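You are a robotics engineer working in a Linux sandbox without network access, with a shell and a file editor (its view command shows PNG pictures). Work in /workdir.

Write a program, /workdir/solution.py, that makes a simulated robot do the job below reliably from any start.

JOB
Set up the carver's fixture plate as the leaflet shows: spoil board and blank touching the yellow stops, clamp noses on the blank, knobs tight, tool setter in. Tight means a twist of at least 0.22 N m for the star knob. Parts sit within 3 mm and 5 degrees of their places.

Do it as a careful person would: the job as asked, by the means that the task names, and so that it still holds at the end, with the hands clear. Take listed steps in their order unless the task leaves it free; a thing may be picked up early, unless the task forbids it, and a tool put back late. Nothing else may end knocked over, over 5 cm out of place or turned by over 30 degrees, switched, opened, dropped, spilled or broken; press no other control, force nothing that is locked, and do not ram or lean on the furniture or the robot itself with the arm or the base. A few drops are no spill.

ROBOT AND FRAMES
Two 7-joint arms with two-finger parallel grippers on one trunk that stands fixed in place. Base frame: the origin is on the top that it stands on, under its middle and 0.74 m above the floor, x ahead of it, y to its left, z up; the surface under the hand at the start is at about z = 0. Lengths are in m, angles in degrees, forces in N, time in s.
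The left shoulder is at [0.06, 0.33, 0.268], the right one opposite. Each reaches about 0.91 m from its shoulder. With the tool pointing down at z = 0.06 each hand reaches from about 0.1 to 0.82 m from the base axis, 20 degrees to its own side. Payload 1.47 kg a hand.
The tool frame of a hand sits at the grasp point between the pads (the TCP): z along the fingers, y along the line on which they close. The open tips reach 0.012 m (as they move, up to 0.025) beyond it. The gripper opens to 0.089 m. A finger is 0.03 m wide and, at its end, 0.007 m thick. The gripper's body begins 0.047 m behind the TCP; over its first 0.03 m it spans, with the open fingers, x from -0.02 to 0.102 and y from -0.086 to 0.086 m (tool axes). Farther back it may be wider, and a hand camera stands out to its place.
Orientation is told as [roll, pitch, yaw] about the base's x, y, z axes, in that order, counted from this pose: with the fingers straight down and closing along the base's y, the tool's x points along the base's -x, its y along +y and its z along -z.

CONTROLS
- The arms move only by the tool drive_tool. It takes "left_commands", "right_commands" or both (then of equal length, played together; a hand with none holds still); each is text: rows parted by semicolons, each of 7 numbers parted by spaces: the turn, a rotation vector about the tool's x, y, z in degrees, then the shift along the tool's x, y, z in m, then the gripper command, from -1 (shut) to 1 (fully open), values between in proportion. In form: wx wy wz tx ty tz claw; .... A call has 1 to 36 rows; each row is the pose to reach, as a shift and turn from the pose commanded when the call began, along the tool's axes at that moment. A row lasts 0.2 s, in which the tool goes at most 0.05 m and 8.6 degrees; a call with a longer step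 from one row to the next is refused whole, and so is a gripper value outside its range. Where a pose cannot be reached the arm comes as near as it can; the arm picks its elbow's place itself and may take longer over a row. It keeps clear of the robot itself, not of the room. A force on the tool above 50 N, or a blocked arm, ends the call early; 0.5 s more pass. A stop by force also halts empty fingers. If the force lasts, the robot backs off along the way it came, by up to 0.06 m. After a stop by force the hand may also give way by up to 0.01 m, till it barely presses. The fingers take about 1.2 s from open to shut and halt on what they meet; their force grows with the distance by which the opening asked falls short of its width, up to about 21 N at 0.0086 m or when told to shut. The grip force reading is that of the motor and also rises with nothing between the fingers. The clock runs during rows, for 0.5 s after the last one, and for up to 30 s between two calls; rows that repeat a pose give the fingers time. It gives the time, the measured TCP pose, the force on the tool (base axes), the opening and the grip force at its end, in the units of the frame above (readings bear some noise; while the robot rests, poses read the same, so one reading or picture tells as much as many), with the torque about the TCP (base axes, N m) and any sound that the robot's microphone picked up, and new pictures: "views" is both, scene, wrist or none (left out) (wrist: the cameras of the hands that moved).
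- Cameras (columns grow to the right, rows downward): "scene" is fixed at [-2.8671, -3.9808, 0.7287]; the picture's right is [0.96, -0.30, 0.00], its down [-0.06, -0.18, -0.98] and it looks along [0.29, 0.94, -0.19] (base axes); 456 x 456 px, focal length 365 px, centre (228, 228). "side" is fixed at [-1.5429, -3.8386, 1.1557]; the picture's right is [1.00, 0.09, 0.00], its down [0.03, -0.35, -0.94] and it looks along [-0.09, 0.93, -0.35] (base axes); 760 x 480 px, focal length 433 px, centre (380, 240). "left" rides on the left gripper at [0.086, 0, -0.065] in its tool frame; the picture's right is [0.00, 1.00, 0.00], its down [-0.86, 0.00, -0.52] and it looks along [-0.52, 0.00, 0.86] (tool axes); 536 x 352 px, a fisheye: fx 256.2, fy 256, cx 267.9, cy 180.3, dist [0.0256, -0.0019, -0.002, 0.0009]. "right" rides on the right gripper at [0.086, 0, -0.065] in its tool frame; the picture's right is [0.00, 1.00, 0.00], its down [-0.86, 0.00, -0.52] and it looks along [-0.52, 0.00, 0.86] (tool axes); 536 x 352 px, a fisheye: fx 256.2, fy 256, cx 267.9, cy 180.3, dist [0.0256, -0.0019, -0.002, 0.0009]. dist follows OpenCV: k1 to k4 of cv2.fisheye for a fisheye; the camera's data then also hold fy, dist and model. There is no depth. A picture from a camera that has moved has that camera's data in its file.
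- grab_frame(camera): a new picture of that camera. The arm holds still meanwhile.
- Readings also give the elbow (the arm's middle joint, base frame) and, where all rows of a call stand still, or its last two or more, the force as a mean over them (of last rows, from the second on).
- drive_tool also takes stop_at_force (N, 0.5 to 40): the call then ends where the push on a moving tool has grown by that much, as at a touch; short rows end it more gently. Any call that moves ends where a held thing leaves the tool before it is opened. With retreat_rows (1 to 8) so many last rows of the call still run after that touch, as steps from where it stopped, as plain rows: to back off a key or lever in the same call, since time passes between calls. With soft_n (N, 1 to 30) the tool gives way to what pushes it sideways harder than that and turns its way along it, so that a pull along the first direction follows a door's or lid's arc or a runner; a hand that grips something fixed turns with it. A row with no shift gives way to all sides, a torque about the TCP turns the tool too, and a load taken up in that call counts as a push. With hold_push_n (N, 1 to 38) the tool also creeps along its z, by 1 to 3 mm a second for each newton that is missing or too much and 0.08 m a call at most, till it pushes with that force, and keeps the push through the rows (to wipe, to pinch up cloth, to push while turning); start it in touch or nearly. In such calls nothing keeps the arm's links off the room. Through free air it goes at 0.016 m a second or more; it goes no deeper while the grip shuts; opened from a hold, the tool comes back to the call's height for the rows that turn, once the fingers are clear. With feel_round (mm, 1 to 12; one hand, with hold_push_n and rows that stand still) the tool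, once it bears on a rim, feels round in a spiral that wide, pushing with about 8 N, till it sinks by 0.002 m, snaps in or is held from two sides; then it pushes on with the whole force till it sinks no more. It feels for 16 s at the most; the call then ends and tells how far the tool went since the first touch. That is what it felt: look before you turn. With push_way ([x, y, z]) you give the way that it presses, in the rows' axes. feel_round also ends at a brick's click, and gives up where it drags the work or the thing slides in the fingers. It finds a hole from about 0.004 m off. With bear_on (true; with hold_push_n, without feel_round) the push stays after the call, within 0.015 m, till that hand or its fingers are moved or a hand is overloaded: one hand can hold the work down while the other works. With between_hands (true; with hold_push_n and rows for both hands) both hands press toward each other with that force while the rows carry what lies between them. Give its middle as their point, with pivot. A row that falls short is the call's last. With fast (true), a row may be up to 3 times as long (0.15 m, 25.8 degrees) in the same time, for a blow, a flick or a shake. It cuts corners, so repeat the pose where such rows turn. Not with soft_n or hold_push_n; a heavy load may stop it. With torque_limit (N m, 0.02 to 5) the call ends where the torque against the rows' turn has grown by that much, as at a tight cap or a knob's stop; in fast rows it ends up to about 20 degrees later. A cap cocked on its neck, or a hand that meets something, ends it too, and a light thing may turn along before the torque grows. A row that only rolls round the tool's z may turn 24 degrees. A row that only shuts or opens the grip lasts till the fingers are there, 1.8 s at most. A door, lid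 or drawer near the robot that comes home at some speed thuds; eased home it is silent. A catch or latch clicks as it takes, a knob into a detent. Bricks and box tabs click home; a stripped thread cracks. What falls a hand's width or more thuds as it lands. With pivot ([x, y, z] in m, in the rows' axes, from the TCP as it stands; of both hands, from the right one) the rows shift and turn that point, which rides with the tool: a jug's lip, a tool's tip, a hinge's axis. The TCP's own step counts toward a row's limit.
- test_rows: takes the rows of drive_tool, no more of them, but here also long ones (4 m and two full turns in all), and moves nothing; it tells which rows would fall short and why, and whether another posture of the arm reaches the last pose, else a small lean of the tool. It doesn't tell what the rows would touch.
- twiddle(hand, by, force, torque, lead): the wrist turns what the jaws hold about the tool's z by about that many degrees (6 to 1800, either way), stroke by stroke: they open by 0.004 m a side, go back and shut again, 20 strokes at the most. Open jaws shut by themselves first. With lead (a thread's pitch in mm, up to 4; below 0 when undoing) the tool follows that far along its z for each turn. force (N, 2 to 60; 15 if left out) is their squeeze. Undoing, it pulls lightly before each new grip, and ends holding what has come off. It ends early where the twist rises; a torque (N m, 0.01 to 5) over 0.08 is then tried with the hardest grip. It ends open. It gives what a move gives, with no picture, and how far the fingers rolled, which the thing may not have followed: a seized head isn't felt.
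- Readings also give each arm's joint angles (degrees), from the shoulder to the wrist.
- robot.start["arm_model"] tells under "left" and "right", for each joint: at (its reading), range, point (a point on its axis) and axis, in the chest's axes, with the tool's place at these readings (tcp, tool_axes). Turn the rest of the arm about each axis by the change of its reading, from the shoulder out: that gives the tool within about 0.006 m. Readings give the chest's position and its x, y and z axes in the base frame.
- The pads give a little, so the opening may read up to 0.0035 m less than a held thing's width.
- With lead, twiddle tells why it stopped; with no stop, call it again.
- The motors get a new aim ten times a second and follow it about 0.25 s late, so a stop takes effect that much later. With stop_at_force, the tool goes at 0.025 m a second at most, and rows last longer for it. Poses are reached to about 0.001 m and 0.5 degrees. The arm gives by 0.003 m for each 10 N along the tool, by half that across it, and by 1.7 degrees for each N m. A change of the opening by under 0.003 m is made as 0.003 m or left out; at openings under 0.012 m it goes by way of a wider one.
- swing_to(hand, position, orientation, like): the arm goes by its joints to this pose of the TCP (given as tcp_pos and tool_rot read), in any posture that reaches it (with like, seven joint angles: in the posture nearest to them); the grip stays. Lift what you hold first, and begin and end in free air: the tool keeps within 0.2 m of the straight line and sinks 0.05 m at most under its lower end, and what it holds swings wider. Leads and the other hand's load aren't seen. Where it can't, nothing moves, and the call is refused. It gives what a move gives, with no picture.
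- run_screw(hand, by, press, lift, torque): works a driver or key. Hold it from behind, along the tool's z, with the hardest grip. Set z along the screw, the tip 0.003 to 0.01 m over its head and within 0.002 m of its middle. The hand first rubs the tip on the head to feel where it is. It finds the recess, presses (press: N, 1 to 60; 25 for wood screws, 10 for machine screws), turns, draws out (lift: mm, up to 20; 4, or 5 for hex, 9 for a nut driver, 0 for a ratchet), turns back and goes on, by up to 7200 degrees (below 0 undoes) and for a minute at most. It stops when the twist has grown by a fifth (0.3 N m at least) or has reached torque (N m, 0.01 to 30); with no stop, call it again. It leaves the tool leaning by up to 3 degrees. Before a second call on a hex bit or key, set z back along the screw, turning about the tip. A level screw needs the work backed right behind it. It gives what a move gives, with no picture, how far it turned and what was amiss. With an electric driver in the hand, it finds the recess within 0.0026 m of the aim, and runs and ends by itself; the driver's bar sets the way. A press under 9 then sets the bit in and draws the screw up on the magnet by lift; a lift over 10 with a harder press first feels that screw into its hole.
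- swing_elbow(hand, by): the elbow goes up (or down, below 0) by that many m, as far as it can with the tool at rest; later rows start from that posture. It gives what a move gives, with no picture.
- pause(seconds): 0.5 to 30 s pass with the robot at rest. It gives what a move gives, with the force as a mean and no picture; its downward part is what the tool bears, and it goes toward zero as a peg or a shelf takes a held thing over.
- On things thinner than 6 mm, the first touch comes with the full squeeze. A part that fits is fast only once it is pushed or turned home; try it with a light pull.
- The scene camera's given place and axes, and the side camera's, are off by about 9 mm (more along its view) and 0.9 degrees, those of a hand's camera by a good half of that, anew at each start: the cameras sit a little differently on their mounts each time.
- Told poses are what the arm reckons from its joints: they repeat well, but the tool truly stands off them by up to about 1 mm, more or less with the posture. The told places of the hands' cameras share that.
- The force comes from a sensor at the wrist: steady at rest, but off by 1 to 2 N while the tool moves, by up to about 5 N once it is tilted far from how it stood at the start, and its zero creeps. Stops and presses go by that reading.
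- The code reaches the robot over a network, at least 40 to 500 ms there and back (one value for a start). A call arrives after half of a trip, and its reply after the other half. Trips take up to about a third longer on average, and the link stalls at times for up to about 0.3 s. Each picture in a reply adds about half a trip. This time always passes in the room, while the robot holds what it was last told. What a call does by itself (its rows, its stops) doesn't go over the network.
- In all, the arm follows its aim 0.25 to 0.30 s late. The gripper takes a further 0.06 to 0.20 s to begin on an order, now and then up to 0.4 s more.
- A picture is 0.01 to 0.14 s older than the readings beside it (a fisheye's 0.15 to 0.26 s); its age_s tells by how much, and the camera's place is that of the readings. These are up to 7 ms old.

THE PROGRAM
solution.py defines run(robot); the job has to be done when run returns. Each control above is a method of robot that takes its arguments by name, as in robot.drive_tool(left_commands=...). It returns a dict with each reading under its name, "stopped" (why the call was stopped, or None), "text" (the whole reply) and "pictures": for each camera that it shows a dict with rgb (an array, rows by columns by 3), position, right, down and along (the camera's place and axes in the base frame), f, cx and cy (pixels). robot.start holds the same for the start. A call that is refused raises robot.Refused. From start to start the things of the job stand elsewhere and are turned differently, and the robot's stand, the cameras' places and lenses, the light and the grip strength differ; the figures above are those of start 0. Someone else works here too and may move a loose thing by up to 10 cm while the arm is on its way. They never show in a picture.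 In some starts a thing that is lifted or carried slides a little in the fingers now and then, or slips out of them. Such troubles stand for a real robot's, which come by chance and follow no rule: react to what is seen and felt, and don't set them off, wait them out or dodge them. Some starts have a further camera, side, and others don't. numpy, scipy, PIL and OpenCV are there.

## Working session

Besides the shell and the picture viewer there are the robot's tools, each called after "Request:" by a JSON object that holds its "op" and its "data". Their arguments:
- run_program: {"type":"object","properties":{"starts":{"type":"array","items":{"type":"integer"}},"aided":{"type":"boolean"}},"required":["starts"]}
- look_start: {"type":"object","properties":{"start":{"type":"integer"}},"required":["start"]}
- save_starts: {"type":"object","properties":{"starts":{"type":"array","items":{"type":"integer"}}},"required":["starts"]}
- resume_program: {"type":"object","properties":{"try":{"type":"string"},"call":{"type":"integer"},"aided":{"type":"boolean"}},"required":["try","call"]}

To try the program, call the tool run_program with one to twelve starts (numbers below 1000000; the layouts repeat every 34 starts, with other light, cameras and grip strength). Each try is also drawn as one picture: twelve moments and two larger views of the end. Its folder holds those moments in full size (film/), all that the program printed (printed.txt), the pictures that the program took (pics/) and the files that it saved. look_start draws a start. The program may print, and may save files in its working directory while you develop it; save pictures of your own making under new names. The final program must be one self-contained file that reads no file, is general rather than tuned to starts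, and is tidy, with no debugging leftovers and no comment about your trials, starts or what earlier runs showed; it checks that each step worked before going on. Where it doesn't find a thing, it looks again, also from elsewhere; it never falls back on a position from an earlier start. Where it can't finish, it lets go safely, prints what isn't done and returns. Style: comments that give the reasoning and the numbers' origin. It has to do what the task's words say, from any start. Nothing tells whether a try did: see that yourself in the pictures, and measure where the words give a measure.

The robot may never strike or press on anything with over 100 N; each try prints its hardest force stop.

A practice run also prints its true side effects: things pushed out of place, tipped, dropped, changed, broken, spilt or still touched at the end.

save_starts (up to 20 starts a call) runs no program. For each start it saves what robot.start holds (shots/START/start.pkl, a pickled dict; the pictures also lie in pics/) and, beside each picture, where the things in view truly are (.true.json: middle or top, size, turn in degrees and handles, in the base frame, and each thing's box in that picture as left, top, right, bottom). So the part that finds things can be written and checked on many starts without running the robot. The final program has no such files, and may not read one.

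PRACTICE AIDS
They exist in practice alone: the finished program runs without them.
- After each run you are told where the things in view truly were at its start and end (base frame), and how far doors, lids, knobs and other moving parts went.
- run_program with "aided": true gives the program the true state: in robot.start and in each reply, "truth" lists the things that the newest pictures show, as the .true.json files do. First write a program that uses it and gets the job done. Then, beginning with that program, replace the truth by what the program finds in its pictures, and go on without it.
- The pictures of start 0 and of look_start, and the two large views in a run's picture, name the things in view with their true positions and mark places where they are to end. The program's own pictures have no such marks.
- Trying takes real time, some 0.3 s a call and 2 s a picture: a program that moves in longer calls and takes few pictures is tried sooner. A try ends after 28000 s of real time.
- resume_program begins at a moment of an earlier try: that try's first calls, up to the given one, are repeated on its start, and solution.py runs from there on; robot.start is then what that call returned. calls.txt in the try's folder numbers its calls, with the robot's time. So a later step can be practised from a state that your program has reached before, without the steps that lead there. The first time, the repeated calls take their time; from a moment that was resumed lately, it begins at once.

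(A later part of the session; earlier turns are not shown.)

View /workdir/v/p.png

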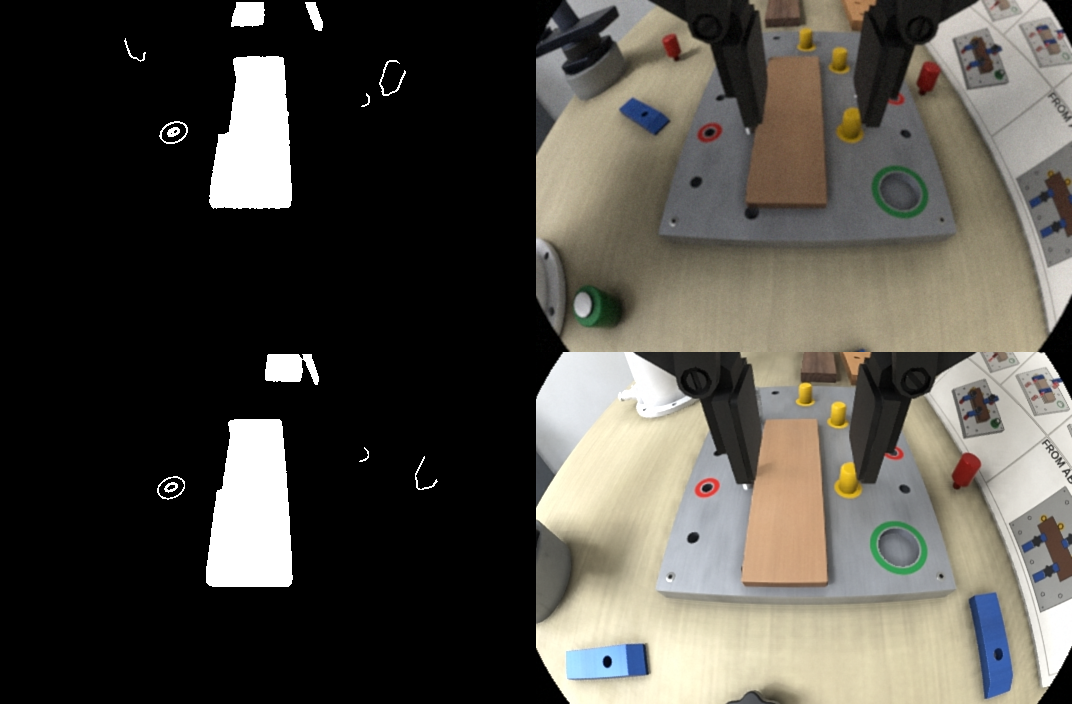

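```bash
cd /workdir && ls && cat build.sh && cat t95.py && wc -l src/*.py
```

```text
__pycache__
a1.txt
a2.txt
ba.pkl
ba.py
ba2.py
base.py
build.sh
cam.py
carve.py
carve_left.pkl
carve_right.pkl
cases
cl.py
col.py
dims.py
dry.py
e1.py
e2.py
e3.py
e4.py
e5.py
e6.py
e7.py
e8.py
e9.py
ed.py
endg.py
endm.py
fin.py
kin.py
knobs.pkl
lay.py
lib.py
m6.py
mk_resume.py
mont.py
mp.py
pics
pv.py
rp.py
runs
sheet.py
shots
solution.py
src
start0
t1.py
t10.py
t11.py
t12.py
t13.py
t14.py
t15.py
t16.py
t17.py
t18.py
t19.py
t2.py
t20.py
t21.py
t22.py
t23.py
t24.py
t25.py
t26.py
t27.py
t28.py
t29.py
t3.py
t30.py
t31.py
t32.py
t33.py
t34.py
t35.py
t36.py
t37.py
t38.py
t39.py
t4.py
t40.py
t41.py
t42.py
t43.py
t44.py
t45.py
t46.py
t47.py
t48.py
t49.py
t5.py
t50.py
t51.py
t52.py
t53.py
t54.py
t55.py
t56.py
t57.py
t58.py
t59.py
t6.py
t60.py
t61.py
t62.py
t63.py
t64.py
t65.py
t66.py
t67.py
t68.py
t69.py
t7.py
t70.py
t71.py
t72.py
t73.py
t74.py
t75.py
t76.py
t77.py
t78.py
t79.py
t8.py
t80.py
t81.py
t82.py
t83.py
t84.py
t85.py
t86.py
t87.py
t88.py
t89.py
t9.py
t90.py
t91.py
t92.py
t93.py
t94.py
t95.py
tr.py
v
v1_solution.txt
x_boards.py
x_drag.py
x_drop.py
x_guard.py
x_links.py
x_push.py
x_resume.py
x_slant.py
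x_slant2.py
x_strand.py
x_survey.py
x_swing.py
xl.pkl
#!/bin/bash
# ./build.sh [final | experiment.py]
cd /workdir
join() { for f in "$@"; do cat $f; echo; echo; done | sed -e :a -e '/^\n*$/{$d;N;ba' -e '}'; }
if [ "$1" = final ]; then join src/[a-z]_*.py | grep -v "^ *dev(" > solution.py; else join src/[a-z]_*.py $1 src/dev.py > solution.py; fi
python3 -m py_compile solution.py && wc -l solution.py
from t48 import *
for run,upto in (('049_start554',150),('049_start555',121)):
    orig=Bench.sightings;keep=[]
    def spy(s,view,colour,settled):
        r=orig(s,view,colour,settled)
        if colour is WOODS:keep.append((view,list(settled),[(p.shape.name,p.middle,round(p.misfit,2)) for p in r]))
        return r
    Bench.sightings=spy
    j,log=replay(run,upto);Bench.sightings=orig
    b=j.bench;view,settled,found=keep[-1]
    print('found',found,'settled',[p.shape.name for p in settled])
    for p in b.parts:
        if p.shape in WOODS:print(p.shape.name,p.middle,p.misfit,view.agreement(p.shape,p.T))
    left=(view.mask(SPOIL)>.5)&view.usable(SPOIL)
    for patch,mid in blobs(left,200):
        g=guess_poses(view,SPOIL,patch,b.levels(view,mid,SPOIL))
        if g:
            p=Part(SPOIL,g,[view]);print(patch.sum(),mid,b.levels(view,mid,SPOIL),p.middle,p.misfit,view.agreement(SPOIL,p.T),[apply(T,SPOIL.middle) for T,_ in g])
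    cv2.imwrite(f'v/m{upto}.png',np.hstack([view.rgb[...,::-1],np.dstack([left*255]*3).astype(np.uint8)])[::-1,::-1])
cv2.imwrite('v/p.png',np.vstack([cv2.imread('v/m150.png'),cv2.imread('v/m121.png')]))
   291 src/a_parts.py
   571 src/b_vision.py
   483 src/c_motion.py
   340 src/d_bench.py
    57 src/dev.py
   266 src/e_plans.py
   488 src/f_job.py
  2496 total
```

```bash
cd /workdir && cat src/d_bench.py
```

```text
# ---------------------------------------------------------------------------- knowing the bench

# Beyond this range a pixel is wider than 1.8 mm, too coarse for a stop's outline.
SIGHT = 0.46
# One pose suits a view clearly better than another if its misfit is lower by this much.
CLEARLY = 0.12
# How far a fitted part may seem off its place (see RESTING), and how far the job lets it be.
SEATED = np.array([0.0002, 0.0002, 0.0001, 0.002, 0.002, 0.003])
MOST_OFF, MOST_TURNED = 0.003, 5
# Once fitted, the two boards have one outline. Pins and setter then stand on rings of their own
# colour, so they are told by their bright top faces, inside the chamfers.
STACKED = {BLANK: BLANK.looking([slab(0.18, 0.056, STACK) - SPOIL.height * Z])}
TOPS = {shape: shape.looking([lathe((radius, shape.height))])
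        for shape, radius in ((STOP, 0.0068), (POST, 0.0098), (SETTER, 0.009))}
BALL = lathe(*((np.cos(a), np.sin(a)) for a in np.radians([-75, -45, -15, 15, 45, 75]))) * 1.1


class Bench:
    """What is known of the things on the bench, and the looking that keeps it up to date."""

    def __init__(self, robot):
        self.room = Room()
        self.arms = left, right = [Arm(robot, side, self.room) for side in ("left", "right")]
        left.other, right.other = right, left
        self.uprights = np.vstack([MAST, left.chain.column, right.chain.column])
        self.screens = [BALL * ball[3] + ball[:3] for ball in MAST]
        self.screens += [body + arm.chain.shoulder * (1, 1, 0) for body in COLUMN_BODIES for arm in self.arms]
        self.arm = left
        self.plate = None
        self.parts = []
        self.overviews = []

    def loose(self, shape):
        return [part for part in self.parts if part.shape is shape and part.place is None and part.held is None]

    def movable(self):
        return [part for shape in SHAPES if shape is not BLOCK for part in self.loose(shape)]

    def lying_on(self, part):
        """The loose parts that rest on a part or hang over it."""
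        outline = np.vstack(part.bodies)
        return [other for other in self.movable() if other.middle[2] > part.middle[2] + 0.002
                and beyond(outline, apply(other.T, other.shape.skin)).min() < 0.001]

    def missing(self, shape):
        return shape.count - sum(part.shape is shape for part in self.parts)

    def set_plate(self, plate):
        self.plate = plate
        for part in self.parts:
            if part.place is not None:
                part.T = plate @ part.place

    def on_plate(self, point):
        return (abs(apply(inv(self.plate), point)[:2]) < PLATE_BODY[:, :2].max(0)).all()

    def elbow_room(self, point, without):
        """How far a point lies from anything that a part could lean on."""
        bodies = [np.vstack(part.bodies) for part in self.parts if part is not without]
        bodies.append(apply(self.plate, PLATE_BODY))
        return min(self.room.gap(point), ball_gap(point, self.uprights), *(beyond(body, point) for body in bodies))

    def relief(self, without=None):
        bodies = [apply(self.plate, body) for body in (PLATE_BODY, *STUD_BODIES)]
        return Relief(bodies + [body for part in self.parts if part is not without for body in part.bodies])

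    def send(self, arm, q, opening=None):
        """Bring an arm to a posture; only one arm is ever out over the bench."""
        arm.other.retire()
        self.arm = arm
        if arm.plate is not None:
            self.set_plate(arm.plate)
        if opening is not None and opening < arm.aim:
            arm.set_opening(opening)
        arm.travel(q)
        if opening is not None and opening > arm.aim:
            arm.set_opening(opening)

    def look(self):
        """A picture from where the working hand is, with all that hides the bench marked."""
        view = self.arm.picture()
        view.clear &= ~view.cover(self.screens)
        if self.room.leaflet is not None and self.arm.plate is not None:
            self.paint(view)
        return view

    def look_at(self, point, distance, unlike=()):
        """Aim a camera at a point, from another side than those of the views in unlike.

        Where none can be aimed, the view is the one from where the hand happens to be.
        """
        tools, costs = [], []
        for yaw, pitch, further in itertools.product(range(0, 360, 30), (0, 20, -20), (0, 0.05, 0.12)):
            tool = tool_pose((0, 0, 0), yaw, pitch)
            camera = tool @ CAMERA_MOUNT
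            tool[:3, 3] = point - camera[:3, 3] - (distance + further) * camera[:3, 2]
            ray = point - np.outer(np.linspace(0.05, distance, 8), camera[:3, 2])
            tools.append(tool)
            costs.append(15 * further + 0.5 * (pitch < 0)
                         + 2 * (min(self.room.gap(ray).min(), ball_gap(ray, self.uprights).min()) < 0.02)
                         + sum(3 * ramp(angle(camera[:2, 2], view.T[:2, 2]), 100, 20) for view in unlike))
        options = []
        for arm in self.arms:
            postures, reach = arm.reach(tools, arm.opening, arm.load)
            options += [(cost + 0.6 * (arm is not self.arm), arm, q) for cost, q in zip(reach + costs, postures)]
        for _, arm, q in sorted((option for option in options if np.isfinite(option[0])),
                                key=lambda option: option[0])[:3]:
            try:
                self.send(arm, q)
                break
            except Trouble as trouble:
                print(f"Looking from elsewhere: {trouble}.")
        return self.look()

    def measure_room(self):
        """Walls stand where the bench's colour ends; the leaflet stands behind the plate."""
        origin = np.array([0.3, 0, 0]) if self.plate is None else self.plate[:3, 3] * (1, 1, 0)
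        left = bench_edge(self.overviews, origin, Y, np.linspace(-0.15, 0.3, 40))
        front = bench_edge(self.overviews, origin, X, np.r_[np.linspace(-0.5, -0.3, 20), np.linspace(0.3, 0.5, 20)])
        if left is not None:
            self.room.left = origin[1] + left - 0.005
        if front is not None:
            self.room.front = origin[0] + front - 0.005
        if self.plate is not None:
            self.room.leaflet = find_leaflet(self.overviews, self.plate)

    def get_bearings(self):
        """Find the walls, the plate and the leaflet, and calibrate both hand cameras on the plate."""
        self.overviews = [arm.view() for arm in self.arms]
        self.measure_room()
        self.plate = find_plate(self.overviews)
        for y in (0.1, -0.1, 0.3, -0.3, 0.0):
            if self.plate is None:
                self.overviews.append(self.look_at(np.array([0.3, y, 0]), 0.45, unlike=self.overviews[-1:]))
                self.plate = find_plate(self.overviews[-1:])
        if self.plate is None:
            raise Trouble("the fixture plate is nowhere to be seen")
        self.measure_room()
        for arm in self.arms[::-1]:
            self.calibrate_camera(arm)
        self.measure_room()
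        self.overviews = []

    def calibrate_camera(self, arm):
        """Only the last joint turns between the views, so the arm's own error stays the same."""
        for height in (0.14, 0.17, 0.2):
            tools = [tool_pose(apply(self.plate, [-0.01, 0, height]), yaw) for yaw in range(0, 360, 45)]
            postures, costs = arm.reach(tools, FULL_OPENING)
            views = []
            for roll in np.radians([-135, -45, 45, 135]) if np.isfinite(costs.min()) else ():
                self.send(arm, np.r_[postures[costs.argmin(), :6], roll])
                views.append(self.look())
            mount, plate, error = calibrate(views, self.plate)
            if error < 0.6:
                for view in self.overviews + views:
                    if view.side == arm.side:
                        view.set_mount(mount)
                arm.mount, arm.plate = mount, plate
                self.set_plate(plate)
                self.overviews += views
                return
        raise Trouble(f"the {arm.side} camera cannot make out the plate's rings")

    def annotate(self, view):
        """Mark the leaflet, what lies off the bench, and the plate with its painted rings."""
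        view.clear &= ~view.cover([apply(self.room.leaflet, LEAFLET_BODY)], 2)
        pixels, y = np.dstack(np.indices(view.clear.shape)[::-1]), self.plate[1, 3]
        # The plate stands in the middle of the bench's width, and the robot at its near edge.
        on, over = ((spots[..., 0] > -0.07) & (spots[..., 0] < self.room.front)
                    & (abs(spots[..., 1] - y) < self.room.left - y)
                    for spots in (view.ground(pixels, 0), view.ground(pixels, 0.03)))
        # A part at a wall shows against its foot, where the shade is as dark and grey as a knob.
        view.clear &= on | over
        view.painted[KNOB] = ~on
        self.paint(view)

    def paint(self, view):
        view.on_bench &= ~view.cover([apply(self.plate, PLATE_BODY)], 3)
        for shape in (STOP, POST, SETTER):
            rings = [apply(self.plate, lathe((radius + 0.001, 0)) + (*xy, 0))
                     for xy, radius, colour in RINGS if colour is shape]
            view.painted[shape] = view.cover(rings, 2)
        view.painted[SETTER] &= ~view.cover([apply(self.plate, lathe((0.015, 0)) + (*POCKET, 0))])

    def levels(self, view, uv, shape):
        """The heights of the flat tops on which a part seen at a pixel may rest; it may also lie in its hole."""
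        tops = [apply(self.plate, PLATE_BODY)]
        tops += [np.vstack(part.bodies) for part in self.parts if part.place is not None
                 or (part.shape in WOODS and shape not in WOODS and part.held is None)]
        spot = apply(inv(self.plate), view.ground(uv, PLATE_TOP + 0.018))[:2]
        levels = [PLATE_TOP - SUNK[shape]
                  for xy, radius, colour in RINGS if colour is shape and norm(spot - xy) < radius]
        for corners in sorted(tops, key=lambda corners: -corners[:, 2].max()):
            level = corners[:, 2].max()
            outside = beyond(corners, view.ground(uv, level + 0.01))
            if outside < min(shape.radius / 2, 0.02):
                levels.append(level)
            if outside < -0.008:
                return levels
        return levels + [0]

    def sightings(self, view, colour, settled):
        """The parts of one colour that a view shows, apart from the settled ones."""
        left_over = (view.mask(colour[0]) > 0.5) & view.usable(colour[0])
        left_over &= ~view.cover([body for part in settled for body in part.bodies], 4)
        left_over = cv2.morphologyEx(left_over.astype(np.uint8), cv2.MORPH_OPEN, disc(1)) > 0
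        found, patches = [], blobs(left_over, 25)
        while patches and len(found) < 4:
            patch, middle = patches.pop(0)
            distance = norm(view.ground(middle, 0.015) - view.eye)
            # Seen end on, the slimmest part still fills a sixth of its bounding circle.
            filled = patch.sum() / (np.pi * (view.focal[0] * colour[0].radius / distance) ** 2)
            if distance > SIGHT or not 0.07 < filled < 2.5:
                continue
            # Wood is told by its tint against the bench, unless the hand has just put it there.
            known = [part.shape for part in self.parts if part.shape in colour and part.picked and part not in settled
                     and beyond(np.vstack(part.bodies), view.ground(middle, part.middle[2])) < 0]
            shape = colour[0] if colour is not WOODS else known[0] if known else view.wood_kind(patch)
            guesses = guess_poses(view, shape, patch, self.levels(view, middle, shape))
            part = Part(shape, guesses, [view]) if guesses else None
            # The plate's holes and the shade under the clamps can pass for parts, but only roughly.
            if part and part.shown_in(view) and part.misfit < (0.4 if self.on_plate(part.middle) else 0.7):
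                found.append(part)
                patches += blobs(patch & ~view.cover(part.bodies, 4), 25)
        return found

    def digest(self, view, focus=None):
        """Bring the list of parts up to date with a view; focus is measured afresh in any case."""
        self.annotate(view)
        for colour in COLOURS:
            settled, open_to_change, gone = [], [], []
            for part in (part for part in self.parts if part.shape in colour):
                seen, coloured = view.agreement(part.shape, part.T)
                distance = norm(part.middle - view.eye)
                better = distance < 0.85 * part.range or len(part.views) < 2 or coloured < 0.6
                if part.place is not None or part.held is not None:
                    settled.append(part)
                elif seen > 0.6 and coloured < 0.25 and distance < SIGHT:
                    gone.append(part)
                else:
                    (open_to_change if part is focus or (seen > 0.7 and better) else settled).append(part)
            for new in self.sightings(view, colour, settled):
                # It is a known part if it lies where that one does, or else if that one has vanished.
                same = ([part for part in open_to_change if beyond(np.vstack(part.bodies), new.middle) < 0.012]
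                        or [part for part in gone if part.shape is new.shape])
                if same:
                    old = min(same, key=lambda part: norm(part.middle - new.middle))
                    old.take_in(new, self.elbow_room(new.middle, without=old) < new.shape.radius + 0.005)
                    (gone if old in gone else open_to_change).remove(old)
                else:
                    self.parts.append(new)
            self.parts = [part for part in self.parts if part not in gone]
            for shape in colour:
                while self.missing(shape) < 0:
                    self.parts.remove(max(self.loose(shape), key=lambda part: part.misfit + part.range))

    def showing(self, part, T, view):
        """A view with all marked that may hide a part in a pose.

        A body cannot hide the part if a plane has it on one side, and part and camera on the other.
        """
        own = np.vstack([apply(T, part.shape.corners), view.eye])
        if part.place is not None:
            own = own[own[:, 2] > self.plate[2, 3] - 0.001]
        others = [body for other in self.parts if other is not part for body in other.bodies]
        others += [apply(self.plate, body) for body in (PLATE_BODY, *STUD_BODIES)]
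        hiding = [body for body in others
                  if not ((body.min(0) > own.max(0) - 0.001) | (body.max(0) < own.min(0) + 0.001)).any()]
        view = copy.copy(view)
        view.clear = view.clear & ~view.cover(hiding, 2)
        return view

    def measure(self, part, view):
        """A fitted part's place and its pose as one view has them, and the misfit; None if too little shows."""
        place = plate_seen_from(view, self.plate, part.middle) @ inv(self.plate) @ part.T
        shape, view = {**STACKED, **TOPS}.get(part.shape, part.shape), self.showing(part, place, view)
        view.painted = {}
        seen, coloured = view.agreement(shape, place)
        if seen < 0.5 or norm(part.middle - view.eye) > 0.3:
            return None
        if part.shape in TOPS:
            return place, *fit(shape, place, [view], SEATED * (15, 15, 1, 1, 1, 1), searches=(6, 4, 3, 2), colour=ANY)
        T, misfit = fit(shape, place, [view], searches=(10, 6, 3, 3))
        return place, T, misfit if coloured > 0.3 else 1

    def astray(self, part, view):
        """Whether a view shows a fitted part off its place (None if it shows too little), and its pose there."""
        measured = self.measure(part, view)
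        if measured is None:
            return None, part.T
        place, T, misfit = measured
        turned = np.degrees(norm(rotation_between(T, place)))
        dev("   check", part.shape.name, f"misfit {misfit:.2f} off {norm((T - place)[:2, 3]) * 1000:.1f} turned {turned:.1f}")
        # Cocked in its pocket, the setter may seem in place from one side, but its button has the wrong outline.
        misshapen = misfit > (0.25 if part.shape is SETTER else 0.6)
        return bool(misshapen or norm((T - place)[:2, 3]) > MOST_OFF or turned > MOST_TURNED), T

    def against_stops(self, board, stops):
        """The widest gap between a board and a stop, and the most that a stop leans; zeros if no view shows it.

        A stop's top that stands further off its hole than the play allows tells the lean, to about a degree.
        """
        views = []
        for _ in range(4):
            views.append(self.look_at(board.middle, 0.2, unlike=views) if views else self.look())
            measured = [self.measure(part, views[-1]) for part in (board, *stops)]
            if all(result is not None and result[2] < 0.45 for result in measured):
                board.T, gaps, leans = measured[0][1], [], []
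                for hole, top, _ in measured[1:]:
                    off = (top - hole)[:2, 3]
                    foot = hole[:2, 3] + unit(off) * min(norm(off), PLAY)
                    gaps.append(beyond(np.vstack(board.bodies), foot) - STOP.corners[:, 0].max())
                    leans.append(np.degrees((norm(off) - PLAY) / (STOP.height - SPIGOT)))
                dev("   stops", np.array(gaps) * 1000, np.array(leans))
                return max(gaps), max(leans)
        return 0, 0

    def inspect(self, part):
        """Look at a part from close by and from other sides, until its pose is beyond doubt."""
        taken = part.views[-1:]
        for _ in range(3):
            taken.append(self.look_at(part.middle, 0.2, unlike=taken))
            self.digest(taken[-1], part)
            if part not in self.parts or part.certain:
                return

    def survey(self, wanted=SHAPES, first=()):
        """Look over the bench from afar, then closer from other sides, then along its rim, until all is found."""
        inner = [(0.5, 0.33), (0.17, 0.33), (0.12, 0), (0.52, 0), (0.5, -0.33), (0.17, -0.33)]
        rim = [(0.66, 0.3), (0.55, 0.52), (0.15, 0.52), (0, 0.15),
               (0, -0.15), (0.15, -0.52), (0.55, -0.52), (0.66, -0.3)]
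        taken = collections.defaultdict(list)
        for spots, distance in ((inner, 0.33), (inner, 0.26), (rim, 0.28), (inner, 0.3)):
            spots = [(x, y + self.plate[1, 3]) for x, y in spots[::1 if self.arm.side == "left" else -1]]
            for spot in [tuple(point[:2]) for point in first] + spots:
                if not any(self.missing(shape) for shape in wanted):
                    return
                views = taken[tuple(np.round(spot, 1))]
                views.append(self.look_at(np.array([*spot, 0]), distance, unlike=views))
                self.digest(views[-1])
```

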